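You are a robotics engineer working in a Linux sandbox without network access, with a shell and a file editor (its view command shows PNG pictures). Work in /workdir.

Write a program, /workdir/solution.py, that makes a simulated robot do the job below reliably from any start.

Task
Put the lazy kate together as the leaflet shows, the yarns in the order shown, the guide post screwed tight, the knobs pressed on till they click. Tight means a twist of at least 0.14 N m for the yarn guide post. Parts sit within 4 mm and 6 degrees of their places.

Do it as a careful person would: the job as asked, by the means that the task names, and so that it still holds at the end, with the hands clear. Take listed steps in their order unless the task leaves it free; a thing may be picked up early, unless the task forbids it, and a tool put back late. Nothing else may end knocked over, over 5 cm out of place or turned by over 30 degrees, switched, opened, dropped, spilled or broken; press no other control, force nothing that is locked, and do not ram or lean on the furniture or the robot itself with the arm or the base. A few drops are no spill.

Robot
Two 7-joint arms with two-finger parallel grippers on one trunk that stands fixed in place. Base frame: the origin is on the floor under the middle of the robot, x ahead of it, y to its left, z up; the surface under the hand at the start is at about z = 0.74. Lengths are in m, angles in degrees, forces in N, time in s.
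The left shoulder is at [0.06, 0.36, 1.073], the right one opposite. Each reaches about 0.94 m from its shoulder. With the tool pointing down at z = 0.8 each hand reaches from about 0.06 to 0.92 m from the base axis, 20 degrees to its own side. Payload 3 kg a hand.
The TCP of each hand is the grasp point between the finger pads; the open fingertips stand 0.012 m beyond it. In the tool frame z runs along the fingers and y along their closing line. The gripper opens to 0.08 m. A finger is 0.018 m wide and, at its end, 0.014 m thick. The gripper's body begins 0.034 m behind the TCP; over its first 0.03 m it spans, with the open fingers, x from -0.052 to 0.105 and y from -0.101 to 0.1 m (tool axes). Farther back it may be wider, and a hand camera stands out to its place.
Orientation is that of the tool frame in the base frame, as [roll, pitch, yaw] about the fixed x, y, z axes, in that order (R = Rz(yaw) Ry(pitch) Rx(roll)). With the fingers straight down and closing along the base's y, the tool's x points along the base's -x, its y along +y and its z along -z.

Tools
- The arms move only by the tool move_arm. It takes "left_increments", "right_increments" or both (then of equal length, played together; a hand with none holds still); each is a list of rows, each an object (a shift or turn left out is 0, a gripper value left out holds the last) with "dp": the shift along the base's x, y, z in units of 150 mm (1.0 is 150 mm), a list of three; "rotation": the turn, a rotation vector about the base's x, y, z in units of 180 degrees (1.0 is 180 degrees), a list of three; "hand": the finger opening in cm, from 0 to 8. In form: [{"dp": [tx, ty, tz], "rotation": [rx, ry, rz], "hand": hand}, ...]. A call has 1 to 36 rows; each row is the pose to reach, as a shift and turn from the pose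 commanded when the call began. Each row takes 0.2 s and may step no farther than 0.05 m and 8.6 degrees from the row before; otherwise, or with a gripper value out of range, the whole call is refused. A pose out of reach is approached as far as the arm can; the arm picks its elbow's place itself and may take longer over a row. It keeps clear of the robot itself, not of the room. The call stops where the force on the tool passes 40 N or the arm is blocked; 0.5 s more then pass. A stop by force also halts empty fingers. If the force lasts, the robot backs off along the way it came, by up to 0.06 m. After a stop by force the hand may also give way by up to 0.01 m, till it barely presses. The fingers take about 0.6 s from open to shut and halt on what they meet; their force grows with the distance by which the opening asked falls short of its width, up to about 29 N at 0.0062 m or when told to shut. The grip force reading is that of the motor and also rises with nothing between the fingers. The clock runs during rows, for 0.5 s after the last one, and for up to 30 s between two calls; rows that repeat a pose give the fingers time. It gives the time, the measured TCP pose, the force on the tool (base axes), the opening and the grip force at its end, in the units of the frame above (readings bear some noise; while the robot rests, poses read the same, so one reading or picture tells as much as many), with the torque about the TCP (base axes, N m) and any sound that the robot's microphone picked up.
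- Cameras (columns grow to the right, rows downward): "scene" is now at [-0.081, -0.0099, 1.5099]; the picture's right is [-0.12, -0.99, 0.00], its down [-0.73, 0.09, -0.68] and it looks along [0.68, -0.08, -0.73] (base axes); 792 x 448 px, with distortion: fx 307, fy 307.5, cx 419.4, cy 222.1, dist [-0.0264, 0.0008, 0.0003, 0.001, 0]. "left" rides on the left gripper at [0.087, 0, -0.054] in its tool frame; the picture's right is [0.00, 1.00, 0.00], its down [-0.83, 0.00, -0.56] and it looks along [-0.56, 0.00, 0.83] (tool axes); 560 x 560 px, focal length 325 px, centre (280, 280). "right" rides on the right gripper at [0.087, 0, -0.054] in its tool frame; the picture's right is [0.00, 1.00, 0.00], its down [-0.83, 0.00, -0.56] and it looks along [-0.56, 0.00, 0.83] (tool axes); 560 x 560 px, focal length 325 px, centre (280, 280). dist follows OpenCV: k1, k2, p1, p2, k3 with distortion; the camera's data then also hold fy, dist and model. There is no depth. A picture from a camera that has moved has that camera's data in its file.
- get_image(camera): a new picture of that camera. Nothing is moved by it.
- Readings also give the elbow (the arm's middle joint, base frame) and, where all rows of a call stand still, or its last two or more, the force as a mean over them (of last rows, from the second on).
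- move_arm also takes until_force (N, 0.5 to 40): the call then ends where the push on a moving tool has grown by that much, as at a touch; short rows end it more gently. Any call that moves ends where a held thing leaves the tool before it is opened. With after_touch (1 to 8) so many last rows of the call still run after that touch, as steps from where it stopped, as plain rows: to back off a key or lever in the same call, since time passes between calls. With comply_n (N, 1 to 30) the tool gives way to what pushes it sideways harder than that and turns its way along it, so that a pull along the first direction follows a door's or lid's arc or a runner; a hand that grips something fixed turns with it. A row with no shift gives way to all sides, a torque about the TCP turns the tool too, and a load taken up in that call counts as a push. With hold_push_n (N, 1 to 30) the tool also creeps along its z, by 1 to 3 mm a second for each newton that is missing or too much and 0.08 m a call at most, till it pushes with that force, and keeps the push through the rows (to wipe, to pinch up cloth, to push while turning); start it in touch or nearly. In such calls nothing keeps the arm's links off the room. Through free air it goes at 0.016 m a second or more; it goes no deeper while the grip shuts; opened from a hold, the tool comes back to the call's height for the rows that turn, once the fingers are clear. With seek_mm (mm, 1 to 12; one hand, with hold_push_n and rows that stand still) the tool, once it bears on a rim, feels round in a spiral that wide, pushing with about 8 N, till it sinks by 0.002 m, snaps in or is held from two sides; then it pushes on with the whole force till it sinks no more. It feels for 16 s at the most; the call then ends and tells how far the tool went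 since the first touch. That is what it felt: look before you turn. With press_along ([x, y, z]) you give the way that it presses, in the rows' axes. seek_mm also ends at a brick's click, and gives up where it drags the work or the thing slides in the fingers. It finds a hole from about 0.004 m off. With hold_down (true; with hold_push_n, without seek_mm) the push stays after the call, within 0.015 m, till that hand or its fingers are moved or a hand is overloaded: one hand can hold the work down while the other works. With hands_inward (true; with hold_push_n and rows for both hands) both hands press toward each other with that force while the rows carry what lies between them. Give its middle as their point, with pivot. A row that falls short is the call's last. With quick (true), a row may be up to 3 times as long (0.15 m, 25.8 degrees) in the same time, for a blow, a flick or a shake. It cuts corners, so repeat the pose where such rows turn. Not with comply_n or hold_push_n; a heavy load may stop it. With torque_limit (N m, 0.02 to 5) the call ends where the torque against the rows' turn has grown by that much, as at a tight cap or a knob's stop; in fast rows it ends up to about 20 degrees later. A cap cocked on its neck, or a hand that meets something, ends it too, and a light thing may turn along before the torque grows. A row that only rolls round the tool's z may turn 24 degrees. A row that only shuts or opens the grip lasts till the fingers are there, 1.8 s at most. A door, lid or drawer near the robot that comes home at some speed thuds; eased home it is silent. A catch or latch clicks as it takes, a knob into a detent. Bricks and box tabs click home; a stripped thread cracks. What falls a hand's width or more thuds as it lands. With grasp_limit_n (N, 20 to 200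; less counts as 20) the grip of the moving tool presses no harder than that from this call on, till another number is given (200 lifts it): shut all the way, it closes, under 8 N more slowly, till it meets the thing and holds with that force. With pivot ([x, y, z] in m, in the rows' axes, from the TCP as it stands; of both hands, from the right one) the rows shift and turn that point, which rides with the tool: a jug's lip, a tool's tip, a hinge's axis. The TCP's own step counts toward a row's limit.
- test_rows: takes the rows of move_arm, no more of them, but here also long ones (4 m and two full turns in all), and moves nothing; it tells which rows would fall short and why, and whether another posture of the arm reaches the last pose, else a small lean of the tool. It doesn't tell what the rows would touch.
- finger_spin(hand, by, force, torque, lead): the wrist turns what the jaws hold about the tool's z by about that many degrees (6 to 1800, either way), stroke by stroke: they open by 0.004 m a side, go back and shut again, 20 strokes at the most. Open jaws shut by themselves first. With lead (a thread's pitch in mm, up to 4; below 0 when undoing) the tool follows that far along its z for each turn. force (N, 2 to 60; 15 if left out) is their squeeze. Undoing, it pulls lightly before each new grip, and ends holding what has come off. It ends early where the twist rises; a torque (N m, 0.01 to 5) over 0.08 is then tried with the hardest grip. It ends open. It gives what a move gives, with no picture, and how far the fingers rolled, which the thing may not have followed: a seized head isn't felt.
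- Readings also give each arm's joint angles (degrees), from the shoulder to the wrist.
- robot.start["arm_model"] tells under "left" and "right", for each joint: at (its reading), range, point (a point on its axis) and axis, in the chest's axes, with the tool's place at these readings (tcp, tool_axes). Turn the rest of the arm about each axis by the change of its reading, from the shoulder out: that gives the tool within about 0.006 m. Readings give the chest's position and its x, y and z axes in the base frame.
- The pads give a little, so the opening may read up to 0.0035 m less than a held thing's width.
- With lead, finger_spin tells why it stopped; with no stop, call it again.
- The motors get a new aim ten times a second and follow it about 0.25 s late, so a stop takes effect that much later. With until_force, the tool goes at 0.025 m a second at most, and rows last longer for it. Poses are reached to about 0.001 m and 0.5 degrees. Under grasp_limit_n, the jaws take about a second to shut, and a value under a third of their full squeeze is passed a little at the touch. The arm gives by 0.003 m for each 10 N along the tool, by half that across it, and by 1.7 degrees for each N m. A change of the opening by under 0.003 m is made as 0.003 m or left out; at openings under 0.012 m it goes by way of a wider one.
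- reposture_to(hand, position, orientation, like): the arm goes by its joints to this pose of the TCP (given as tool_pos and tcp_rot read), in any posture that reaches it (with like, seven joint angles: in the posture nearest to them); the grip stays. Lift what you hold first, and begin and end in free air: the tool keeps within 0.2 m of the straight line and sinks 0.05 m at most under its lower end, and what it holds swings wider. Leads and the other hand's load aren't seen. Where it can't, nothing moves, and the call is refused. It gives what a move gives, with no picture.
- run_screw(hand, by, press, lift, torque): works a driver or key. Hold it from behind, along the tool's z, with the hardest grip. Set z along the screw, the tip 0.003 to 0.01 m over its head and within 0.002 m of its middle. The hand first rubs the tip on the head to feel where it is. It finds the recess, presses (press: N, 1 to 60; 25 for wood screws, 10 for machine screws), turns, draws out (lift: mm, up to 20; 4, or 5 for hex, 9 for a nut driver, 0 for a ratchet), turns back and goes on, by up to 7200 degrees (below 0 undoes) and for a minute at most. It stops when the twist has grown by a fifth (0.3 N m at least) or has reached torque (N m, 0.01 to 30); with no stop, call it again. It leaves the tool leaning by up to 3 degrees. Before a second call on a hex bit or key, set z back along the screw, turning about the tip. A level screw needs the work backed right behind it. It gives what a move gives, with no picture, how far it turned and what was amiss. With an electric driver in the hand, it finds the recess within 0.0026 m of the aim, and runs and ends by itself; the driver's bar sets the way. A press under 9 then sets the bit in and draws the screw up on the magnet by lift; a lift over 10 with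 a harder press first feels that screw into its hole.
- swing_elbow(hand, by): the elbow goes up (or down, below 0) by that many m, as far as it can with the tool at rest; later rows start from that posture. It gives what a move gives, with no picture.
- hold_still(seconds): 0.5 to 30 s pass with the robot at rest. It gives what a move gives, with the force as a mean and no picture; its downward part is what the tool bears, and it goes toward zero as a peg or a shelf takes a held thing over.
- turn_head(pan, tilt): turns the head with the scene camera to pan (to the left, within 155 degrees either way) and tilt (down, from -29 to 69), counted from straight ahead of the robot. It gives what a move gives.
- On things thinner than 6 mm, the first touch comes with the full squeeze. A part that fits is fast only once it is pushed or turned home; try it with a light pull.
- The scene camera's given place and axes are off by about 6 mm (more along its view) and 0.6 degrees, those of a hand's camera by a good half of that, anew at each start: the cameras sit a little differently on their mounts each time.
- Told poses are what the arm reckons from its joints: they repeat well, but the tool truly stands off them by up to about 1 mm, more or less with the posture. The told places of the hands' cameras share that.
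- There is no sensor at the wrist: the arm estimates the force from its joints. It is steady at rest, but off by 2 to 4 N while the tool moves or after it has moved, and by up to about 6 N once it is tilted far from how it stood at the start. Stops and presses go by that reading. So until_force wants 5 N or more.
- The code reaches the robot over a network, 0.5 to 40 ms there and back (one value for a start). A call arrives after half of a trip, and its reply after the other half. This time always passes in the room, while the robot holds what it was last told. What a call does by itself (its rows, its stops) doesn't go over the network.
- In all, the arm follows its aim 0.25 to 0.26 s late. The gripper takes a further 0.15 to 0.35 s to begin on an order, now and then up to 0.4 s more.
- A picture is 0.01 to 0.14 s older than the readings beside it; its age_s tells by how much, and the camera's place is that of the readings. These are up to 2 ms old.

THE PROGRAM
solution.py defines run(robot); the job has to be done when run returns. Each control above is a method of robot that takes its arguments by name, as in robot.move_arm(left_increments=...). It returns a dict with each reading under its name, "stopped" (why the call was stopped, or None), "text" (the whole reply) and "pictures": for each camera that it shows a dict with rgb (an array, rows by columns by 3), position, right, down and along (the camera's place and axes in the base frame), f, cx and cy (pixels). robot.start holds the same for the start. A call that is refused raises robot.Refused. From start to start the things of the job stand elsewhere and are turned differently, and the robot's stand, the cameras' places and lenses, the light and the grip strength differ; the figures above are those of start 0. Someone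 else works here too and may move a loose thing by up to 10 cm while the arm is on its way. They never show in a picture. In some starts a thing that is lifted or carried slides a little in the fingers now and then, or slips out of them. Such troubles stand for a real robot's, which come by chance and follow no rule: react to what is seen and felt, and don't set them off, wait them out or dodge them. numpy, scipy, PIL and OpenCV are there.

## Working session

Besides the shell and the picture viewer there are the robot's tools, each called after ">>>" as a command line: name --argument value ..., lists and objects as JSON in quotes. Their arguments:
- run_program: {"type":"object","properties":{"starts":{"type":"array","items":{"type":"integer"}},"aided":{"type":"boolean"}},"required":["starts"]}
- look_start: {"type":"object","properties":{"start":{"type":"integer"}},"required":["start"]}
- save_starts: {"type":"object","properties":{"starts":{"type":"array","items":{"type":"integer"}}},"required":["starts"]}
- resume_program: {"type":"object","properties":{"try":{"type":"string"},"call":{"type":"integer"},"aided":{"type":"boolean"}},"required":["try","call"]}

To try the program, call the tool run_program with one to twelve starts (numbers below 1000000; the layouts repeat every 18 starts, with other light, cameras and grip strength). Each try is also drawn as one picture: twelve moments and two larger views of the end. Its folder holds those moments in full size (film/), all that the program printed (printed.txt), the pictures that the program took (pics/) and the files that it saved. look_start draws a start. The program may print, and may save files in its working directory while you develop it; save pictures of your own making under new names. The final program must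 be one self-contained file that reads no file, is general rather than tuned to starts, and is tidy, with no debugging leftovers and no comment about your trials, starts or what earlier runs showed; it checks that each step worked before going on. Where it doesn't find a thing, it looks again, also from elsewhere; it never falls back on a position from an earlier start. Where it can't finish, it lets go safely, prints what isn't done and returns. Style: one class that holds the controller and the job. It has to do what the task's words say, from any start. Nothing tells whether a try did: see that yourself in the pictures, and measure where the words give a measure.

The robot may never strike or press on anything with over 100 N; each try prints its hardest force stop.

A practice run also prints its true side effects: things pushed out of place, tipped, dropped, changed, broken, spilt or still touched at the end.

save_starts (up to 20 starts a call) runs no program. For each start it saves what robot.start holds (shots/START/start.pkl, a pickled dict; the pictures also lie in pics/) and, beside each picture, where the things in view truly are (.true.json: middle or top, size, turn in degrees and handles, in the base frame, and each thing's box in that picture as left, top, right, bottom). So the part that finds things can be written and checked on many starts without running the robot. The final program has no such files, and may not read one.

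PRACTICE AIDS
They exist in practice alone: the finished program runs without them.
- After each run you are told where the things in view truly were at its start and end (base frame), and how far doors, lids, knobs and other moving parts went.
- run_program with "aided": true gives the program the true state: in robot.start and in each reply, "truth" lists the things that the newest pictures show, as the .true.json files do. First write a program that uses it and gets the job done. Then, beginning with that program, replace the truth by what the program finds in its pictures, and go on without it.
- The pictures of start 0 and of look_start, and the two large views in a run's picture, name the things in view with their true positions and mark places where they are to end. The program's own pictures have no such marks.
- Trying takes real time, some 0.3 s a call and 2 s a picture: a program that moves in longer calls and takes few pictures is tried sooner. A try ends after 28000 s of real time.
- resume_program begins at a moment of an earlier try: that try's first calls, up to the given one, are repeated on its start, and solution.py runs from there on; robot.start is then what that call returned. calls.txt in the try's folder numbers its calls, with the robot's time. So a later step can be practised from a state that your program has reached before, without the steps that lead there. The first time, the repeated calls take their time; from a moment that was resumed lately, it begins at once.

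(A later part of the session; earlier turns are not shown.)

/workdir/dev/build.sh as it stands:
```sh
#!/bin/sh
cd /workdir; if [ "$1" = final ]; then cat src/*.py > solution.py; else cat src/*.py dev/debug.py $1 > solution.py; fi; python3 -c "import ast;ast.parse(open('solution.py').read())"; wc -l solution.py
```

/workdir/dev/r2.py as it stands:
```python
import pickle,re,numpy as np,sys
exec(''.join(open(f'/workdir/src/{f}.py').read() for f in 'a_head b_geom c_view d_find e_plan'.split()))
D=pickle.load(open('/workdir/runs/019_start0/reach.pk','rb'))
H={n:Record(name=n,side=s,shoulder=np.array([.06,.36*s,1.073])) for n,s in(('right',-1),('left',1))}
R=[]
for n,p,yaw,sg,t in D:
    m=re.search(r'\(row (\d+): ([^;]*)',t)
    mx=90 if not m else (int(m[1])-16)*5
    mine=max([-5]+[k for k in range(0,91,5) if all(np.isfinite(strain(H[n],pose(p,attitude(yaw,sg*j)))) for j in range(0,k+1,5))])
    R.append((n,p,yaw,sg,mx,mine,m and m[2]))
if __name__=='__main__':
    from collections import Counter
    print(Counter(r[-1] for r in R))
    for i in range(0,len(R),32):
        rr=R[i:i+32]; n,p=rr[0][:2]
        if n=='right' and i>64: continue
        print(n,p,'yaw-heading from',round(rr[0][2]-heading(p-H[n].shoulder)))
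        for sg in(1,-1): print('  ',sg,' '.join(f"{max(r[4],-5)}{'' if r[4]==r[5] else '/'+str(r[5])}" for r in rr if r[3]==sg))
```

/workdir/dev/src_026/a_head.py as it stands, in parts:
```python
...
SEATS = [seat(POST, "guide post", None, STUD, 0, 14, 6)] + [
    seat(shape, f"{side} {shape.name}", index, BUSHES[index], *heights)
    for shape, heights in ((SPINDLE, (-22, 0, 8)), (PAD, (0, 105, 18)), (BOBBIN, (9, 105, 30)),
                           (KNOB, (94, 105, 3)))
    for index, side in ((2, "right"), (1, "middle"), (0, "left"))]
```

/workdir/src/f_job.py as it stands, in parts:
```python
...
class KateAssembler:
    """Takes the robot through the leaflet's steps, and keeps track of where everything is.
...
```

>>> run_program --starts '[1004,1009]'

```text
start 1004: the program ran to its end; ended at 972 s after 582 calls; force stops 0; side effects: none; picture: runs/028_start1004/film.png
truly, at the start (base frame, m): steel spindle middle [0.685, 0.245, 0.814], turned -90.0 degrees; cork brake pad middle [0.528, 0.434, 0.751], turned -139.0 degrees; red yarn bobbin middle [0.672, -0.356, 0.788], turned -113.0 degrees; steel spindle middle [0.685, 0.3, 0.814], turned -90.0 degrees; cork brake pad middle [0.436, 0.208, 0.751], turned 154.0 degrees; white yarn bobbin middle [0.45, -0.168, 0.788], turned 157.0 degrees; steel spindle middle [0.685, 0.355, 0.814], turned -90.0 degrees; cork brake pad middle [0.734, 0.255, 0.752], turned -117.0 degrees; blue yarn bobbin middle [0.767, -0.239, 0.785], turned 99.0 degrees; end knob middle [0.473, -0.052, 0.759], turned -122.0 degrees; end knob middle [0.692, 0.419, 0.759], turned -38.0 degrees; end knob middle [0.747, 0.326, 0.759], turned 63.0 degrees; yarn guide post middle [0.514, -0.278, 0.761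], turned 36.0 degrees; kate base middle [0.575, 0.03, 0.77], turned -90.0 degrees; grey work board middle [0.595, 0.03, 0.757], turned -90.0 degrees; lazy kate leaflet middle [0.892, 0.062, 0.873], turned -93.0 degrees
truly, at the end (base frame, m): red yarn bobbin middle [0.596, 0.124, 0.827], turned -97.0 degrees; white yarn bobbin middle [0.597, 0.029, 0.827], turned 174.0 degrees; blue yarn bobbin middle [0.596, -0.066, 0.827], turned 114.0 degrees; end knob middle [0.597, -0.066, 0.883], turned -149.0 degrees; end knob middle [0.597, 0.125, 0.883], turned -38.0 degrees; end knob middle [0.596, 0.029, 0.883], turned 82.0 degrees; yarn guide post middle [0.526, 0.03, 0.816], turned 90.0 degrees
                                                                                                                                                                                                                                                                                                                                                                                                                                                                                                                                                                                                                                                                                                                                                                                                                                                                                                                                                                                                                                                                                                                                                                                                                                                                                                                                                                                                                                                                                                                                                                                                                                                                                                                                                        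                                                                                                                                                                                                                                                                                                                                                                                                                                                                                                                                                                                                                                                                                                                          
98:the guide post has slipped out of the fingers; 972:The lazy kate is assembled.
clock 971.8 pics 124 real 1249

start 1009: the program ran to its end; ended at 1041 s after 621 calls; force stops 0; side effects: none; picture: runs/028_start1009/film.png
truly, at the start (base frame, m): steel spindle middle [0.735, 0.195, 0.814], turned -90.0 degrees; cork brake pad middle [0.487, 0.149, 0.751], turned 168.0 degrees; red yarn bobbin middle [0.734, -0.26, 0.788], turned 135.0 degrees; steel spindle middle [0.735, 0.25, 0.814], turned -90.0 degrees; cork brake pad middle [0.795, 0.251, 0.752], turned 45.0 degrees; white yarn bobbin middle [0.753, -0.402, 0.788], turned -14.0 degrees; steel spindle middle [0.735, 0.305, 0.814], turned -90.0 degrees; cork brake pad middle [0.485, 0.227, 0.751], turned -137.0 degrees; blue yarn bobbin middle [0.5, -0.26, 0.788], turned -155.0 degrees; end knob middle [0.745, 0.345, 0.759], turned 60.0 degrees; end knob middle [0.519, 0.391, 0.755], turned 98.0 degrees; end knob middle [0.546, 0.186, 0.759], turned -160.0 degrees; yarn guide post middle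 [0.589, -0.403, 0.761], turned 120.0 degrees; kate base middle [0.625, -0.02, 0.77], turned -90.0 degrees; grey work board middle [0.645, -0.02, 0.757], turned -90.0 degrees
truly, at the end (base frame, m): cork brake pad middle [0.647, -0.115, 0.782], turned 173.0 degrees; red yarn bobbin middle [0.648, 0.074, 0.827], turned 136.0 degrees; white yarn bobbin middle [0.648, -0.021, 0.827], turned 0.0 degrees; blue yarn bobbin middle [0.647, -0.116, 0.827], turned -139.0 degrees; end knob middle [0.647, -0.116, 0.883], turned 59.0 degrees; end knob middle [0.647, 0.075, 0.883], turned 96.0 degrees; end knob middle [0.647, -0.021, 0.883], turned -162.0 degrees; yarn guide post middle [0.577, -0.02, 0.816], turned -93.0 degrees
                                                                                                                                                                                                                                                                                                                                                                                                                                                                                                                                                                                                                                                                                                                                                                                                                                                                                                                                                                                                                                                                                                                                                                                                                                                                                                                                                                                                                                                                                                                                                                                                                                                                                                                               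                                                                                                                                                                                                                                                                                                                                                                                                                                                                                                                                                                                                                                                                                                                                                              
494:the cork pad isn't where it was; 1041:The lazy kate is assembled.
clock 1040.7 pics 129 real 1350
```

```bash
cd /workdir; grep -n get_image runs/026_start1004/calls.txt | sed -n '42,50p;60,72p' | tr '\n' ';'; cat dev/c1.py dev/c2.py; ls dev/*.py | tr '\n' ' '; cat dev/lg.sh; sed -n 270,300p runs/026_start1004/calls.txt | tr '\n' ';'
```

```text
171:171 325.4 s get_image;174:174 329.1 s get_image;177:177 332.5 s get_image;188:188 348.5 s get_image;191:191 351.5 s get_image;194:194 355.2 s get_image;197:197 358.2 s get_image;206:206 373.9 s get_image;208:208 375.3 s get_image;253:253 441.9 s get_image;258:258 448.3 s get_image;264:264 458.0 s get_image;269:269 463.3 s get_image;281:281 499.2 s get_image;285:285 502.4 s get_image;291:291 510.2 s get_image;296:296 516.0 s get_image;301:301 524.2 s get_image;304:304 527.5 s get_image;307:307 530.4 s get_image;310:310 534.5 s get_image;313:313 538.0 s get_image;CHAOS={'guide post':1,'cork pad':1,'bobbin':1,'knob':3}; UPTO=13
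UPTO=1
dev/base.py dev/bf.py dev/bf2.py dev/c1.py dev/c2.py dev/cal.py dev/crop.py dev/debug.py dev/drops.py dev/dry.py dev/e1.py dev/e10.py dev/e11.py dev/e12.py dev/e13.py dev/e2.py dev/e3.py dev/e4.py dev/e5.py dev/e6.py dev/e7.py dev/e8.py dev/e9.py dev/final_a.py dev/insp.py dev/k1.py dev/k2.py dev/k3.py dev/k4.py dev/k5.py dev/k6.py dev/k7.py dev/lay.py dev/lib.py dev/mc.py dev/mo.py dev/mont.py dev/ortho.py dev/pp.py dev/pr.py dev/prof.py dev/r1.py dev/r2.py dev/r3.py dev/replay.py dev/show.py dev/sub.py dev/sur.py dev/t1.py dev/t10.py dev/t2.py dev/t20.py dev/t21.py dev/t3.py dev/t4.py dev/t5.py dev/t6.py dev/t6b.py dev/t7.py dev/t8.py dev/t9.py dev/t_cal.py dev/t_cal2.py dev/t_fit.py dev/t_flat.py dev/t_plan.py dev/t_prof.py dev/t_scan.py dev/undo.py #!/bin/sh
# lg.sh run from-pattern lines
grep -v "^ *$" /workdir/runs/$1/printed.txt | sed -n "/$2/,\$p" | grep -v "   ! \|  base\|exam\|lower:" | sed 's/yNone //; s/, /,/g' | cut -c1-${4:-150} | uniq | head -$3
270 478.1 s move_arm;271 480.2 s test_rows;272 481.7 s move_arm;273 485.1 s move_arm;274 486.6 s move_arm;275 490.5 s move_arm;276 491.5 s move_arm;277 493.2 s move_arm;278 493.3 s test_rows;279 497.8 s move_arm;280 499.1 s move_arm;281 499.2 s get_image;282 499.8 s test_rows;283 501.5 s move_arm;284 502.4 s move_arm;285 502.4 s get_image;286 503.5 s move_arm;287 503.6 s test_rows;288 508.1 s move_arm;289 509.2 s move_arm;290 510.2 s move_arm;291 510.2 s get_image;292 511.6 s move_arm;293 511.7 s test_rows;294 514.6 s move_arm;295 515.9 s move_arm;296 516.0 s get_image;297 517.4 s move_arm;298 517.5 s test_rows;299 522.0 s move_arm;300 524.2 s move_arm;
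```

```bash
cd /workdir; cat dev/r3.py; cat > dev/r4.py <<'EOF'

# resume helper: DONE seats are taken as finished, RACK lists the slots that still hold a spindle
def run(robot, run0=run):
    fb=KateAssembler.find_base; rs=racked_spindles
    def find_base(self,hand):
        fb(self,hand)
        if not self.done: self.done=SEATS[:DONE]
    KateAssembler.find_base=find_base
    globals()['racked_spindles']=lambda b:[rs(b)[i] for i in RACK]
    run0(robot)
EOF
(cat dev/r4.py; echo "DONE=3; RACK=[]; UPTO=4") > dev/c3.py; dev/build.sh dev/c3.py
```

```text
exec(open('/workdir/dev/r2.py').read().split("if __name__")[0])
h=H['left']; S=[]
for n,p,yaw,sg,mx,mine,why in R:
    for t in range(0,min(mine,mx+15)+1,5):
        tool=pose(p,attitude(yaw,sg*t)); z=tool.R[:,2]; line=tool.p-.207*z-h.shoulder
        side=unit(np.cross(UP,line)); above=unit(np.cross(line,side))
        S.append((z@above,abs(z@side),t<=mx,t))
S=np.array(S)
for a in(0,.2,.3,.4,.5,.6):
    for b in(.15,.22,.3):
        bad=S[:,0]-a*S[:,1]+b>0
        print(a,b,'missed',int((~bad&(S[:,2]==0)).sum()),'lost',int((bad&(S[:,2]==1)).sum()),end=' | ')
    print()
print(len(S),(S[:,2]==0).sum())
2275 solution.py
```

>>> resume_program --try "026_start1004" --call 281 --aided true

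```text
start 1004: the program ran to its end; ended at 771 s after 186 calls; force stops 0; side effects: none; picture: runs/029_start1004/film.png
truly, at the start (base frame, m): steel spindle middle [0.685, 0.245, 0.814], turned -90.0 degrees; cork brake pad middle [0.528, 0.434, 0.751], turned -139.0 degrees; red yarn bobbin middle [0.672, -0.356, 0.788], turned -113.0 degrees; steel spindle middle [0.685, 0.3, 0.814], turned -90.0 degrees; cork brake pad middle [0.436, 0.208, 0.751], turned 154.0 degrees; white yarn bobbin middle [0.45, -0.168, 0.788], turned 157.0 degrees; steel spindle middle [0.685, 0.355, 0.814], turned -90.0 degrees; cork brake pad middle [0.734, 0.255, 0.752], turned -117.0 degrees; blue yarn bobbin middle [0.767, -0.239, 0.785], turned 99.0 degrees; end knob middle [0.473, -0.052, 0.759], turned -122.0 degrees; end knob middle [0.692, 0.419, 0.759], turned -38.0 degrees; end knob middle [0.747, 0.326, 0.759], turned 63.0 degrees; yarn guide post middle [0.514, -0.278, 0.761], turned 36.0 degrees; kate base middle [0.575, 0.03, 0.77], turned -90.0 degrees; grey work board middle [0.595, 0.03, 0.757], turned -90.0 degrees; lazy kate leaflet middle [0.892, 0.062, 0.873], turned -93.0 degrees
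truly, at the end (base frame, m): steel spindle middle [0.596, 0.124, 0.819], turned -63.0 degrees; cork brake pad middle [0.528, 0.434, 0.751], turned -139.0 degrees; red yarn bobbin middle [0.672, -0.356, 0.788], turned -113.0 degrees; steel spindle middle [0.597, -0.065, 0.819], turned -89.0 degrees; cork brake pad middle [0.436, 0.208, 0.751], turned 154.0 degrees; white yarn bobbin middle [0.45, -0.168, 0.788], turned 157.0 degrees; steel spindle middle [0.596, 0.03, 0.819], turned -90.0 degrees; cork brake pad middle [0.734, 0.255, 0.752], turned -117.0 degrees; blue yarn bobbin middle [0.768, -0.239, 0.785], turned 98.0 degrees; end knob middle [0.473, -0.052, 0.759], turned -122.0 degrees; end knob middle [0.692, 0.419, 0.759], turned -38.0 degrees; end knob middle [0.747, 0.326, 0.759], turned 63.0 degrees; yarn guide post middle [0.526, 0.029, 0.816], turned -100.0 degrees
                                                                                                                                                                                                                                                                                                                                                                                                                                                                                                                                                                                                                                                                                                                                                                                                                                                                                                                                                                                                                                                                                                                                                                                                                                                                                                                                                                                                                                                                                                                                                               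                                                                                                                                                                                                                                                                                                                                                                                                                                                                                                                                                                                                                                                                                                                                                                                                                                                                                      
576:the spindle isn't where it was seen; 637:the spindle had to be pushed clear; 771:The lazy kate is assembled.
clock 771.3 pics 41 real 286
```

```bash
cd /workdir; dev/lg.sh 029_start1004 leaflet 90 170 | grep -v "spot \(bobbin\|knob\|cork\)"
```

```text
[532|9] leaflet [0.869,0.062,0.875] [[0.71,0.04],[0.07,0.12],[-0.11,-0.28]]
[562|17] cal 6 [1.5,0.3,-9.2,1.9,-6.5,1.1] [0.5743,0.0292,0.7779] rms 0.21
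[564|18]   spot spindle [0.6452,0.0979,0.779] ax[-0.14,0.78,0.61] s0.50/0.00 err[-3.8,-29.1,26.0] T90
The guide post is in its place.
The right spindle is in its place.
The middle spindle is in its place.
[576|20]   refit 2 spindle [0.6467,0.1025,0.7838] ax[0.2,-0.78,-0.59] s0.07/1.00 err[-2.3,-24.5,30.8] T90 lead 0.00
Setback: the spindle isn't where it was seen
[578|21]   spot spindle [0.6459,0.1102,0.773] ax[0.13,-0.87,-0.47] s0.50/0.00 err[-3.1,-16.8,20.0] T90
[581|22]   spot spindle [0.6456,0.0931,0.779] ax[0.14,0.78,-0.61] s0.50/0.00 err[-3.4,-33.9,26.0] T90
[587|23]   spot spindle [0.6495,0.1253,0.753] ax[0.0,-1.0,0.0] s0.50/0.00 err[0.5,-1.7,0.0] T90
[596|25]   refit 2 spindle [0.6521,0.1246,0.7577] ax[-0.06,1.0,-0.04] s0.32/1.00 err[3.1,-2.4,4.7] T90 lead 0.01
[604|26]   refit 3 spindle [0.6521,0.1247,0.7579] ax[0.06,-1.0,0.04] s0.32/1.00 err[3.1,-2.3,4.9] T90 lead 0.05
[617|27]   refit 4 spindle [0.6512,0.1262,0.7533] ax[0.05,-1.0,0.0] s0.32/1.00 err[2.2,-0.8,0.3] T90 lead 0.01
Setback: the spindle had to be pushed clear
[646|27]   TRUTH moved steel spindle [0.649,0.159,0.753] T 90 yaw -180.0
[646|28]   spot spindle [0.6508,0.1576,0.753] ax[0.03,-1.0,-0.0] s0.50/0.00 err[1.8,-1.4,-0.0] T90
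[658|30]   refit 2 spindle [0.6487,0.1579,0.7536] ax[-0.01,-1.0,-0.0] s0.46/1.00 err[-0.3,-1.1,0.6] T90 lead 0.00
[668|31]   refit 3 spindle [0.6488,0.1581,0.7533] ax[-0.01,-1.0,-0.0] s0.42/1.00 err[-0.2,-0.9,0.3] T90 lead 0.05
[674|32]   refit 4 spindle [0.6488,0.1581,0.7532] ax[-0.01,-1.0,-0.0] s0.43/1.00 err[-0.2,-0.9,0.2] T90 lead 0.03
[691|33] PICKED spindle left gap 0.0089
[696|34]   held s0.56 [-43.1,-0.3,9.6] d [0.9,-0.3,0.3] slant -90.4 (was -90.0) roll -0.0 err[-0.5,-0.2,-0.1] T90 TRUE[-43.0,0.2,9.5] T90
[702|34] SET DOWN spindle [0.6245,0.1266,0.7829] ax[0.26,-0.97,0.0] s0.00/0.00 err[0.5,-0.4,-27.1] T90
[705|34]   TRUTH moved steel spindle [0.625,0.127,0.783] T 90 yaw -165.0
[709|36]   refit 2 spindle [0.6254,0.1268,0.7826] ax[0.27,-0.96,-0.0] s0.44/1.00 err[0.4,-0.2,-0.4] T90 lead 0.08
[727|37] PICKED spindle right gap 0.0089
[738|39]   held s0.49 [-24.3,0.1,13.0] d [-0.6,0.1,-0.0] slant 82.0 (was 82.0) roll -0.2 err[0.5,-0.4,-1.4] T0 TRUE[-23.0,-0.1,12.2] T0
The left spindle is in its place.
The lazy kate is assembled.
576:the spindle isn't where it was seen; 637:the spindle had to be pushed clear; 771:The lazy kate is assembled.
clock 771.3 pics 41 real 286
```

```bash
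cd /workdir; echo "CHAOS={'spindle':3}; UPTO=4" > dev/c1.py; dev/build.sh dev/c1.py
```

```text
2265 solution.py
```

>>> run_program --starts '[200,201,202,203,204,205,206,207]' --aided true

```text
start 200: the program ran to its end; ended at 515 s after 300 calls; force stops 0; side effects: none; picture: runs/030_start200/film.png
truly, at the start (base frame, m): steel spindle middle [0.685, 0.245, 0.814], turned -90.0 degrees; cork brake pad middle [0.516, 0.44, 0.75], turned -21.0 degrees; red yarn bobbin middle [0.444, -0.077, 0.788], turned 69.0 degrees; steel spindle middle [0.685, 0.3, 0.814], turned -90.0 degrees; cork brake pad middle [0.74, 0.355, 0.752], turned -62.0 degrees; white yarn bobbin middle [0.449, -0.223, 0.788], turned 151.0 degrees; steel spindle middle [0.685, 0.355, 0.814], turned -90.0 degrees; cork brake pad middle [0.668, 0.409, 0.752], turned -76.0 degrees; blue yarn bobbin middle [0.669, -0.383, 0.786], turned 0.0 degrees; end knob middle [0.474, 0.219, 0.759], turned -52.0 degrees; end knob middle [0.592, 0.295, 0.759], turned 102.0 degrees; end knob middle [0.445, 0.082, 0.759], turned 156.0 degrees; yarn guide post middle [0.485, -0.361, 0.761], turned -31.0 degrees; kate base middle [0.575, 0.03, 0.77], turned -90.0 degrees; grey work board middle [0.595, 0.03, 0.757], turned -90.0 degrees
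truly, at the end (base frame, m): steel spindle middle [0.597, -0.065, 0.819], turned -88.0 degrees; cork brake pad middle [0.516, 0.44, 0.75], turned -21.0 degrees; red yarn bobbin middle [0.444, -0.077, 0.788], turned 69.0 degrees; steel spindle middle [0.597, 0.03, 0.819], turned -90.0 degrees; cork brake pad middle [0.74, 0.355, 0.752], turned -62.0 degrees; white yarn bobbin middle [0.449, -0.223, 0.788], turned 151.0 degrees; steel spindle middle [0.597, 0.125, 0.819], turned -89.0 degrees; cork brake pad middle [0.668, 0.409, 0.752], turned -76.0 degrees; blue yarn bobbin middle [0.669, -0.383, 0.786], turned 0.0 degrees; end knob middle [0.474, 0.219, 0.759], turned -52.0 degrees; end knob middle [0.592, 0.295, 0.759], turned 102.0 degrees; end knob middle [0.445, 0.082, 0.759], turned 156.0 degrees; yarn guide post middle [0.527, 0.03, 0.816], turned 93.0 degrees
                                                                                                                                                                                                                                                                                                                                                                                                                                                                                                                                                                                                                                                                                                                                                                                                                                                                                                                                                                                                                                                                                                                                                                                                                                                                                                                                                                                                                                                                                                                                                                          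                                                                                                                                                                                                                                                                                                                                                                                                                                                                                                                                                                                                                                                                                                                                                                                                                                                                                                            
307:the spindle has slipped out of the fingers; 515:The lazy kate is assembled.
clock 514.8 pics 68 real 759

start 201: the program ran to its end; ended at 534 s after 307 calls; force stops 0; side effects: none; picture: runs/030_start201/film.png
truly, at the start (base frame, m): steel spindle middle [0.735, 0.045, 0.814], turned -90.0 degrees; cork brake pad middle [0.65, 0.035, 0.752], turned -90.0 degrees; red yarn bobbin middle [0.751, -0.436, 0.788], turned -16.0 degrees; steel spindle middle [0.735, 0.1, 0.814], turned -90.0 degrees; cork brake pad middle [0.502, -0.02, 0.752], turned 106.0 degrees; white yarn bobbin middle [0.627, -0.478, 0.788], turned 75.0 degrees; steel spindle middle [0.735, 0.155, 0.814], turned -90.0 degrees; cork brake pad middle [0.807, 0.166, 0.751], turned -3.0 degrees; blue yarn bobbin middle [0.504, -0.364, 0.788], turned -154.0 degrees; end knob middle [0.554, 0.014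, 0.759], turned 91.0 degrees; end knob middle [0.677, 0.214, 0.759], turned -7.0 degrees; end knob middle [0.63, 0.228, 0.759], turned 23.0 degrees; yarn guide post middle [0.6, -0.556, 0.761], turned 36.0 degrees; kate base middle [0.625, -0.17, 0.77], turned -90.0 degrees; grey work board middle [0.645, -0.17, 0.757], turned -90.0 degrees; lazy kate leaflet middle [0.941, -0.211, 0.873], turned -89.0 degrees
truly, at the end (base frame, m): steel spindle middle [0.647, -0.266, 0.819], turned -89.0 degrees; cork brake pad middle [0.65, 0.035, 0.752], turned -90.0 degrees; red yarn bobbin middle [0.751, -0.436, 0.788], turned -16.0 degrees; steel spindle middle [0.647, -0.17, 0.819], turned -14.0 degrees; cork brake pad middle [0.502, -0.02, 0.752], turned 106.0 degrees; white yarn bobbin middle [0.627, -0.478, 0.788], turned 75.0 degrees; steel spindle middle [0.647, -0.075, 0.819], turned -134.0 degrees; cork brake pad middle [0.807, 0.166, 0.751], turned -3.0 degrees; blue yarn bobbin middle [0.504, -0.364, 0.788], turned -154.0 degrees; end knob middle [0.554, 0.014, 0.759], turned 91.0 degrees; end knob middle [0.677, 0.214, 0.759], turned -7.0 degrees; end knob middle [0.63, 0.228, 0.759], turned 23.0 degrees; yarn guide post middle [0.577, -0.17, 0.816], turned 88.0 degrees
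                                                                                                                                                                                                                                                                                                                                                                                                                                                                                                                                                                                                                                                                                                                                                                                                                                                                                                                                                                                                                                                                                                                                                                                                                                                                                                                                                                                                                                                                                                                                                                                                                                                                                                                                                                                                                                                                                                                                                                                                                                                                                                                                                                                                                                                                                                                                                                                                                                                                                      
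309:the spindle has slipped out of the fingers; 534:The lazy kate is assembled.
clock 533.7 pics 67 real 792

start 202: the program ran to its end; ended at 537 s after 312 calls; force stops 0; side effects: none; picture: runs/030_start202/film.png
truly, at the start (base frame, m): steel spindle middle [0.685, 0.245, 0.814], turned -90.0 degrees; cork brake pad middle [0.512, 0.429, 0.752], turned 132.0 degrees; red yarn bobbin middle [0.586, -0.22, 0.788], turned -97.0 degrees; steel spindle middle [0.685, 0.3, 0.814], turned -90.0 degrees; cork brake pad middle [0.586, 0.376, 0.752], turned -85.0 degrees; white yarn bobbin middle [0.502, -0.177, 0.788], turned 28.0 degrees; steel spindle middle [0.685, 0.355, 0.814], turned -90.0 degrees; cork brake pad middle [0.504, 0.243, 0.752], turned -43.0 degrees; blue yarn bobbin middle [0.602, -0.298, 0.788], turned 1.0 degrees; end knob middle [0.725, 0.309, 0.759], turned -111.0 degrees; end knob middle [0.738, 0.4, 0.759], turned 48.0 degrees; end knob middle [0.583, 0.232, 0.759], turned 137.0 degrees; yarn guide post middle [0.472, -0.282, 0.761], turned 121.0 degrees; kate base middle [0.575, 0.03, 0.77], turned -90.0 degrees; grey work board middle [0.595, 0.03, 0.757], turned -90.0 degrees
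truly, at the end (base frame, m): steel spindle middle [0.597, -0.065, 0.819], turned -92.0 degrees; cork brake pad middle [0.512, 0.429, 0.752], turned 132.0 degrees; red yarn bobbin middle [0.586, -0.22, 0.788], turned -97.0 degrees; steel spindle middle [0.597, 0.03, 0.819], turned -87.0 degrees; cork brake pad middle [0.586, 0.376, 0.752], turned -85.0 degrees; white yarn bobbin middle [0.502, -0.177, 0.788], turned 28.0 degrees; steel spindle middle [0.597, 0.125, 0.819], turned -88.0 degrees; cork brake pad middle [0.504, 0.243, 0.752], turned -43.0 degrees; blue yarn bobbin middle [0.602, -0.298, 0.788], turned 1.0 degrees; end knob middle [0.725, 0.309, 0.759], turned -111.0 degrees; end knob middle [0.738, 0.4, 0.759], turned 48.0 degrees; end knob middle [0.583, 0.232, 0.759], turned 137.0 degrees; yarn guide post middle [0.527, 0.029, 0.816], turned 89.0 degrees
                                                                                                                                                                                                                                                                                                                                                                                                                                                                                                                                                                                                                                                                                                                                                                                                                                                                                                                                                                                                                                                                                                                                                                                                                                                                                                                                                                                                                                                                                                                                                                         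                                                                                                                                                                                                                                                                                                                                                                                                                                                                                                                                                                                                                                                                                                                                                                                                                                                                                                             
338:the spindle has slipped out of the fingers; 537:The lazy kate is assembled.
clock 537.3 pics 70 real 800

start 203: the program ran to its end; ended at 532 s after 297 calls; force stops 0; side effects: none; picture: runs/030_start203/film.png
truly, at the start (base frame, m): steel spindle middle [0.735, 0.095, 0.814], turned -90.0 degrees; cork brake pad middle [0.776, 0.263, 0.752], turned 144.0 degrees; red yarn bobbin middle [0.603, -0.332, 0.788], turned -64.0 degrees; steel spindle middle [0.735, 0.15, 0.814], turned -90.0 degrees; cork brake pad middle [0.485, -0.065, 0.751], turned 14.0 degrees; white yarn bobbin middle [0.813, -0.492, 0.786], turned -59.0 degrees; steel spindle middle [0.735, 0.205, 0.814], turned -90.0 degrees; cork brake pad middle [0.793, 0.123, 0.752], turned 114.0 degrees; blue yarn bobbin middle [0.634, -0.535, 0.785], turned 54.0 degrees; end knob middle [0.492, -0.178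, 0.759], turned -169.0 degrees; end knob middle [0.656, 0.247, 0.759], turned 13.0 degrees; end knob middle [0.581, 0.173, 0.759], turned -61.0 degrees; yarn guide post middle [0.502, -0.432, 0.761], turned -128.0 degrees; kate base middle [0.625, -0.12, 0.77], turned -90.0 degrees; grey work board middle [0.645, -0.12, 0.757], turned -90.0 degrees
truly, at the end (base frame, m): steel spindle middle [0.647, -0.216, 0.819], turned -176.0 degrees; cork brake pad middle [0.776, 0.263, 0.752], turned 144.0 degrees; red yarn bobbin middle [0.603, -0.332, 0.788], turned -64.0 degrees; steel spindle middle [0.647, -0.12, 0.819], turned -97.0 degrees; cork brake pad middle [0.485, -0.065, 0.751], turned 14.0 degrees; white yarn bobbin middle [0.814, -0.492, 0.786], turned -59.0 degrees; steel spindle middle [0.647, -0.025, 0.819], turned -57.0 degrees; cork brake pad middle [0.793, 0.123, 0.752], turned 114.0 degrees; blue yarn bobbin middle [0.634, -0.536, 0.785], turned 54.0 degrees; end knob middle [0.492, -0.178, 0.759], turned -169.0 degrees; end knob middle [0.656, 0.247, 0.759], turned 13.0 degrees; end knob middle [0.581, 0.173, 0.759], turned -61.0 degrees; yarn guide post middle [0.577, -0.12, 0.816], turned 88.0 degrees
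                                                                                                                                                                                                                                                                                                                                                                                                                                                                                                                                                                                                                                                                                                                                                                                                                                                                                                                                                                                                                                                                                                                                                                                                                                                                                                                                                                                                                                                                                                                                                                                                                                                                                                                                                                                                                                                                                                                                                                                                                                                                                                                                                                                                                                                                                                                                                                                                                                                                                      
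306:the spindle has slipped out of the fingers; 532:The lazy kate is assembled.
clock 532.5 pics 65 real 744

start 204: the program ran to its end; ended at 570 s after 347 calls; force stops 0; side effects: none; picture: runs/030_start204/film.png
truly, at the start (base frame, m): steel spindle middle [0.685, 0.195, 0.814], turned -90.0 degrees; cork brake pad middle [0.621, 0.391, 0.75], turned 78.0 degrees; red yarn bobbin middle [0.653, -0.418, 0.788], turned 2.0 degrees; steel spindle middle [0.685, 0.25, 0.814], turned -90.0 degrees; cork brake pad middle [0.443, 0.026, 0.752], turned 84.0 degrees; white yarn bobbin middle [0.575, -0.31, 0.788], turned 63.0 degrees; steel spindle middle [0.685, 0.305, 0.814], turned -90.0 degrees; cork brake pad middle [0.576, 0.181, 0.752], turned -93.0 degrees; blue yarn bobbin middle [0.747, -0.292, 0.788], turned -31.0 degrees; end knob middle [0.397, 0.136, 0.751], turned 60.0 degrees; end knob middle [0.564, 0.364, 0.759], turned -38.0 degrees; end knob middle [0.723, 0.339, 0.759], turned 168.0 degrees; yarn guide post middle [0.45, -0.309, 0.761], turned -27.0 degrees; kate base middle [0.575, -0.02, 0.77], turned -90.0 degrees; grey work board middle [0.595, -0.02, 0.757], turned -90.0 degrees
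truly, at the end (base frame, m): steel spindle middle [0.597, -0.115, 0.819], turned -99.0 degrees; cork brake pad middle [0.621, 0.391, 0.75], turned 78.0 degrees; red yarn bobbin middle [0.653, -0.418, 0.788], turned 3.0 degrees; steel spindle middle [0.597, -0.02, 0.819], turned -80.0 degrees; cork brake pad middle [0.443, 0.026, 0.752], turned 84.0 degrees; white yarn bobbin middle [0.575, -0.31, 0.788], turned 63.0 degrees; steel spindle middle [0.596, 0.075, 0.819], turned -145.0 degrees; cork brake pad middle [0.576, 0.181, 0.752], turned -93.0 degrees; blue yarn bobbin middle [0.747, -0.292, 0.788], turned -31.0 degrees; end knob middle [0.397, 0.136, 0.751], turned 60.0 degrees; end knob middle [0.564, 0.364, 0.759], turned -38.0 degrees; end knob middle [0.723, 0.339, 0.759], turned 168.0 degrees; yarn guide post middle [0.527, -0.021, 0.816], turned 88.0 degrees
                                                                                                                                                                                                                                                                                                                                                                                                                                                                                                                                                                                                                                                                                                                                                                                                                                                                                                                                                                                                                                                                                                                                                                                                                                                                                                                                                                                                                                                                                                                                                                        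                                                                                                                                                                                                                                                                                                                                                                                                                                                                                                                                                                                                                                                                                                                                                                                                                                                       
59:the left camera's pictures of the base don't agree; 346:the spindle has slipped out of the fingers; 570:The lazy kate is assembled.
clock 570.1 pics 82 real 808

start 205: the program ran to its end; ended at 532 s after 298 calls; force stops 0; side effects: none; picture: runs/030_start205/film.png
truly, at the start (base frame, m): steel spindle middle [0.785, 0.145, 0.814], turned -90.0 degrees; cork brake pad middle [0.846, 0.283, 0.752], turned -99.0 degrees; red yarn bobbin middle [0.783, -0.332, 0.788], turned 7.0 degrees; steel spindle middle [0.785, 0.2, 0.814], turned -90.0 degrees; cork brake pad middle [0.545, 0.042, 0.752], turned 165.0 degrees; white yarn bobbin middle [0.678, -0.422, 0.788], turned 80.0 degrees; steel spindle middle [0.785, 0.255, 0.814], turned -90.0 degrees; cork brake pad middle [0.585, 0.128, 0.752], turned 19.0 degrees; blue yarn bobbin middle [0.847, -0.414, 0.788], turned -139.0 degrees; end knob middle [0.561, -0.084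, 0.759], turned -69.0 degrees; end knob middle [0.662, 0.16, 0.759], turned -90.0 degrees; end knob middle [0.641, 0.107, 0.759], turned -80.0 degrees; yarn guide post middle [0.564, -0.424, 0.761], turned -28.0 degrees; kate base middle [0.675, -0.07, 0.77], turned -90.0 degrees; grey work board middle [0.695, -0.07, 0.757], turned -90.0 degrees
truly, at the end (base frame, m): steel spindle middle [0.696, -0.165, 0.819], turned -125.0 degrees; cork brake pad middle [0.846, 0.283, 0.752], turned -99.0 degrees; red yarn bobbin middle [0.783, -0.332, 0.788], turned 7.0 degrees; steel spindle middle [0.696, -0.07, 0.819], turned -130.0 degrees; cork brake pad middle [0.545, 0.042, 0.752], turned 165.0 degrees; white yarn bobbin middle [0.678, -0.422, 0.788], turned 80.0 degrees; steel spindle middle [0.696, 0.025, 0.819], turned -97.0 degrees; cork brake pad middle [0.585, 0.128, 0.752], turned 19.0 degrees; blue yarn bobbin middle [0.847, -0.414, 0.788], turned -139.0 degrees; end knob middle [0.561, -0.084, 0.759], turned -69.0 degrees; end knob middle [0.662, 0.16, 0.759], turned -90.0 degrees; end knob middle [0.641, 0.107, 0.759], turned -80.0 degrees; yarn guide post middle [0.626, -0.07, 0.816], turned 88.0 degrees
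                                                                                                                                                                                                                                                                                                                                                                                                                                                                                                                                                                                                                                                                                                                                                                                                                                                                                                                                                                                                                                                                                                                                                                                                                                                                                                                                                                                                                                                                                                                                                                                                                                                                                                                                                                                                                                                                                                                                                                                                                                                                                                                                                                                                                                                                                                                                                                                                                                                                                      
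323:the spindle has slipped out of the fingers; 532:The lazy kate is assembled.
clock 532.0 pics 64 real 808

start 206: the program ran to its end; ended at 612 s after 349 calls; force stops 0; side effects: none; picture: runs/030_start206/film.png
truly, at the start (base frame, m): steel spindle middle [0.685, 0.195, 0.814], turned -90.0 degrees; cork brake pad middle [0.461, 0.017, 0.752], turned 0.0 degrees; red yarn bobbin middle [0.664, -0.25, 0.788], turned 121.0 degrees; steel spindle middle [0.685, 0.25, 0.814], turned -90.0 degrees; cork brake pad middle [0.511, 0.244, 0.752], turned -100.0 degrees; white yarn bobbin middle [0.479, -0.26, 0.788], turned 132.0 degrees; steel spindle middle [0.685, 0.305, 0.814], turned -90.0 degrees; cork brake pad middle [0.594, 0.37, 0.752], turned -133.0 degrees; blue yarn bobbin middle [0.698, -0.437, 0.785], turned 40.0 degrees; end knob middle [0.728, 0.223, 0.759], turned 66.0 degrees; end knob middle [0.508, 0.182, 0.759], turned 119.0 degrees; end knob middle [0.513, 0.371, 0.759], turned 149.0 degrees; yarn guide post middle [0.539, -0.35, 0.761], turned 161.0 degrees; kate base middle [0.575, -0.02, 0.77], turned -90.0 degrees; grey work board middle [0.595, -0.02, 0.757], turned -90.0 degrees; lazy kate leaflet middle [0.884, -0.001, 0.873], turned -89.0 degrees
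truly, at the end (base frame, m): steel spindle middle [0.596, -0.121, 0.819], turned 12.0 degrees; cork brake pad middle [0.461, 0.017, 0.752], turned 0.0 degrees; red yarn bobbin middle [0.664, -0.25, 0.788], turned 121.0 degrees; steel spindle middle [0.595, -0.023, 0.819], turned -93.0 degrees; cork brake pad middle [0.511, 0.244, 0.752], turned -100.0 degrees; white yarn bobbin middle [0.479, -0.26, 0.788], turned 132.0 degrees; steel spindle middle [0.593, 0.073, 0.819], turned -91.0 degrees; cork brake pad middle [0.594, 0.37, 0.752], turned -133.0 degrees; blue yarn bobbin middle [0.698, -0.437, 0.785], turned 40.0 degrees; end knob middle [0.728, 0.223, 0.759], turned 66.0 degrees; end knob middle [0.508, 0.182, 0.759], turned 119.0 degrees; end knob middle [0.513, 0.371, 0.759], turned 149.0 degrees; yarn guide post middle [0.524, -0.024, 0.816], turned -72.0 degrees
                                                                                                                                                                                                                                                                                                                                                                                                                                                                                                                                                                                                                                                                                                                                                                                                                                                                                                                                                                                                                                                                                                                                                                                                                                                                                                                                                                                                                                                                                                                                                                     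                                                                                                                                                                                                                                                                                                                                                                                                                                                                                                                                                                                                                                                                                                                                                                                                                         
342:the spindle has slipped out of the fingers; 397:the spindle had to be pushed clear; 488:the spindle has slipped out of the fingers; 612:The lazy kate is assembled.
clock 612.3 pics 74 real 897

start 207: the program ran to its end; ended at 542 s after 317 calls; force stops 0; side effects: none; picture: runs/030_start207/film.png
truly, at the start (base frame, m): steel spindle middle [0.685, 0.195, 0.814], turned -90.0 degrees; cork brake pad middle [0.503, 0.244, 0.752], turned -47.0 degrees; red yarn bobbin middle [0.459, -0.112, 0.788], turned 176.0 degrees; steel spindle middle [0.685, 0.25, 0.814], turned -90.0 degrees; cork brake pad middle [0.748, 0.209, 0.752], turned -166.0 degrees; white yarn bobbin middle [0.451, -0.216, 0.788], turned 72.0 degrees; steel spindle middle [0.685, 0.305, 0.814], turned -90.0 degrees; cork brake pad middle [0.641, 0.345, 0.752], turned -113.0 degrees; blue yarn bobbin middle [0.722, -0.258, 0.788], turned 32.0 degrees; end knob middle [0.453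, 0.402, 0.752], turned 1.0 degrees; end knob middle [0.419, 0.021, 0.752], turned -92.0 degrees; end knob middle [0.454, 0.155, 0.759], turned 123.0 degrees; yarn guide post middle [0.516, -0.323, 0.761], turned -51.0 degrees; kate base middle [0.575, -0.02, 0.77], turned -90.0 degrees; grey work board middle [0.595, -0.02, 0.757], turned -90.0 degrees; lazy kate leaflet middle [0.879, -0.042, 0.873], turned -90.0 degrees
truly, at the end (base frame, m): steel spindle middle [0.597, -0.115, 0.819], turned -96.0 degrees; cork brake pad middle [0.503, 0.244, 0.752], turned -47.0 degrees; red yarn bobbin middle [0.459, -0.112, 0.788], turned 176.0 degrees; steel spindle middle [0.597, -0.02, 0.819], turned -89.0 degrees; cork brake pad middle [0.748, 0.209, 0.752], turned -166.0 degrees; white yarn bobbin middle [0.697, -0.169, 0.788], turned 147.0 degrees; steel spindle middle [0.597, 0.075, 0.819], turned -91.0 degrees; cork brake pad middle [0.641, 0.345, 0.752], turned -113.0 degrees; blue yarn bobbin middle [0.722, -0.258, 0.788], turned 32.0 degrees; end knob middle [0.453, 0.402, 0.752], turned 1.0 degrees; end knob middle [0.419, 0.021, 0.752], turned -92.0 degrees; end knob middle [0.454, 0.155, 0.759], turned 123.0 degrees; yarn guide post middle [0.527, -0.02, 0.816], turned 65.0 degrees
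                                                                                                                                                                                                                                                                                                                                                                                                                                                                                                                                                                                                                                                                                                                                                                                                                                                                                                                                                                                                                                                                                                                                                                                                                                                                                                                                                                                                                                                                                                                                                                                                                                                                                                                                                                                                                                                                                                                                                                                                                                                                                                                                                                                                                                                                                                                                                                                                                                                                                      
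348:the spindle has slipped out of the fingers; 542:The lazy kate is assembled.
clock 541.9 pics 70 real 772
```

```bash
cd /workdir; grep -v "^ *$" runs/030_start206/printed.txt | sed -n "/CHAOS/,\$p" | grep -v "exam\|lower:\|held" | sed 's/yNone //; s/, /,/g' | cut -c1-160 | uniq | head -70; grep -n "cal \|base " runs/030_start204/printed.txt | head -8 | cut -c1-150
```

```text
[334|39] CHAOS drop spindle [0.683,0.194,0.927]
[336|39]    ! ['heard: thud'] [0.6831,0.1944,0.9272] F [0.9,-0.8,-1.7] gap 0.0178
[339|39] LOST spindle [0.683,0.194,0.977] gap 0.0
Setback: the spindle has slipped out of the fingers
[346|39]   TRUTH moved steel spindle [0.652,0.231,0.753] T 90 yaw 0.0
[346|40]   spot knob [0.5123,0.3706,0.7595] ax[0.01,-0.07,1.0] s0.79/0.82 err[-0.7,-0.4,0.5] T0
[346|40]   spot knob [0.7274,0.2226,0.7582] ax[-0.11,-0.01,0.99] s0.79/0.76 err[-0.6,-0.4,-0.8] T0
[346|40]   spot cork pad [0.5103,0.2439,0.7538] ax[0.03,-0.01,1.0] s0.72/0.97 err[-0.7,-0.1,1.8] T0
[346|40]   spot cork pad [0.5931,0.3695,0.753] ax[0.02,0.01,1.0] s0.62/0.98 err[-0.9,-0.5,1.0] T0
[346|40]   spot spindle [0.6504,0.2348,0.753] ax[0.0,-1.0,0.0] s0.50/0.00 err[-1.6,3.8,0.0] T90
[354|42]   refit 2 spindle [0.6494,0.2304,0.7537] ax[0.02,1.0,-0.0] s0.41/1.00 err[-2.6,-0.6,0.7] T90 lead 0.00
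[363|43]   refit 3 spindle [0.6499,0.2308,0.7533] ax[0.01,1.0,-0.0] s0.38/1.00 err[-2.1,-0.2,0.3] T90 lead 0.00
[367|44]   refit 4 spindle [0.6519,0.2307,0.7537] ax[-0.02,1.0,-0.0] s0.35/1.00 err[-0.1,-0.3,0.7] T90 lead 0.12
Setback: the spindle had to be pushed clear
[401|44]   TRUTH moved steel spindle [0.654,0.19,0.753] T 90 yaw 1.0
[401|45]   spot spindle [0.652,0.2027,0.753] ax[0.04,-1.0,-0.0] s0.50/0.00 err[-2.0,12.7,0.0] T90
[409|47]   refit 2 spindle [0.651,0.1893,0.7538] ax[0.0,-1.0,0.0] s0.38/1.00 err[-3.0,-0.7,0.8] T90 lead 0.18
[428|48] PICKED spindle right gap 0.0088
[439|50]   base [-1.0,0.1,-0.1] 1.08 s0.81 n65
[445|50]    ! ['stopped in row 17 (right hand): the force on the tool changed by as much as was asked; the commanded pose now '] [0.5933,-0.1071,0.8754] F [0.6,
[447|50]    ! ['stopped in row 5 (right hand): the force on the tool changed by as much as was asked; the commanded pose now l'] [0.5932,-0.1065,0.8752] F [0.6,
[456|52]   base [1.1,0.0,-0.2] 0.86 s0.74 n500
The right spindle is in its place.
[462|52]   elbow left 49->9 [-0.05,0.38,1.38] [-0.6,-34.6,-15.2,154.0,-9.7,60.1,-8.3] None
[470|54]   refit 2 spindle [0.6846,0.2499,0.8132] ax[0.01,-0.0,1.0] s0.38/1.00 err[-0.4,-0.1,-0.8] T0 lead 1.20
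[481|55] PICKED spindle left gap 0.0098
[481|55] CHAOS drop spindle [0.684,0.248,0.909]
[486|55] LOST spindle [0.683,0.249,0.959] gap 0.0
Setback: the spindle has slipped out of the fingers
[493|56]   spot spindle [0.6846,0.2494,0.8162] ax[0.02,0.0,1.0] s0.37/1.00 err[-0.4,-0.6,2.2] T0
[500|58]   refit 2 spindle [0.6843,0.2501,0.8134] ax[0.01,-0.0,1.0] s0.40/1.00 err[-0.7,0.1,-0.6] T0 lead 1.22
[510|59] PICKED spindle left gap 0.01
[519|61]   base [-1.0,-0.2,-0.4] 0.81 s0.67 n466
[525|61]    ! ['stopped in row 14 (left hand): the force on the tool changed by as much as was asked; the commanded pose now l'] [0.5946,-0.0233,0.8752] F [1.2,
[538|63]   base [0.2,0.2,0.0] 0.74 s0.72 n496
The middle spindle is in its place.
[545|65]   refit 2 spindle [0.6844,0.305,0.8133] ax[0.0,0.0,1.0] s0.43/1.00 err[-0.6,0.0,-0.7] T0 lead 1.25
[554|66] PICKED spindle left gap 0.01
[555|66] CHAOS drop spindle [0.684,0.304,0.909]
[560|66] LOST spindle [0.684,0.303,0.96] gap 0.0
Setback: the spindle has slipped out of the fingers
[566|67]   spot spindle [0.6766,0.3053,0.8394] ax[-0.09,0.02,1.0] s0.41/1.00 err[-8.4,0.3,25.4] T0
[574|69]   refit 2 spindle [0.6837,0.3055,0.8146] ax[0.0,0.0,1.0] s0.44/1.00 err[-1.3,0.5,0.6] T0 lead 1.26
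[583|70] PICKED spindle left gap 0.0098
[591|72]   base [-0.4,-0.4,-0.2] 0.79 s0.72 n367
[608|74]   base [0.1,0.5,0.1] 0.79 s0.74 n413
The left spindle is in its place.
The lazy kate is assembled.
342:the spindle has slipped out of the fingers; 397:the spindle had to be pushed clear; 488:the spindle has slipped out of the fingers; 612:The lazy kate is ass
clock 612.3 pics 74 real 897
1:[3|1] base [0.575, -0.0233, 0.7789] 0.2 s0.78
2:[22|7] cal 6 [0.5, -2.6, 0.2, -3.9, 4.7, 3.6] [0.574, -0.0201, 0.778] rms 0.16
11:[57|16] cal 6 [-3.9, 2.8, -7.2, 4.8, -3.2, -0.5] [0.5757, -0.0203, 0.7784] rms 0.88
12:[59|17] base [0.5797, -0.0134, 0.7714] -0.4 s0.58
13:Setback: the left camera's pictures of the base don't agree
14:[78|23] cal 6 [-6.1, 3.4, -7.2, 7.1, 5.4, -9.3] [0.5756, -0.0205, 0.7781] rms 0.86
15:[80|24] base [0.5797, -0.013, 0.7708] -0.3 s0.56
16:Setback: the left camera's pictures of the base don't agree
```

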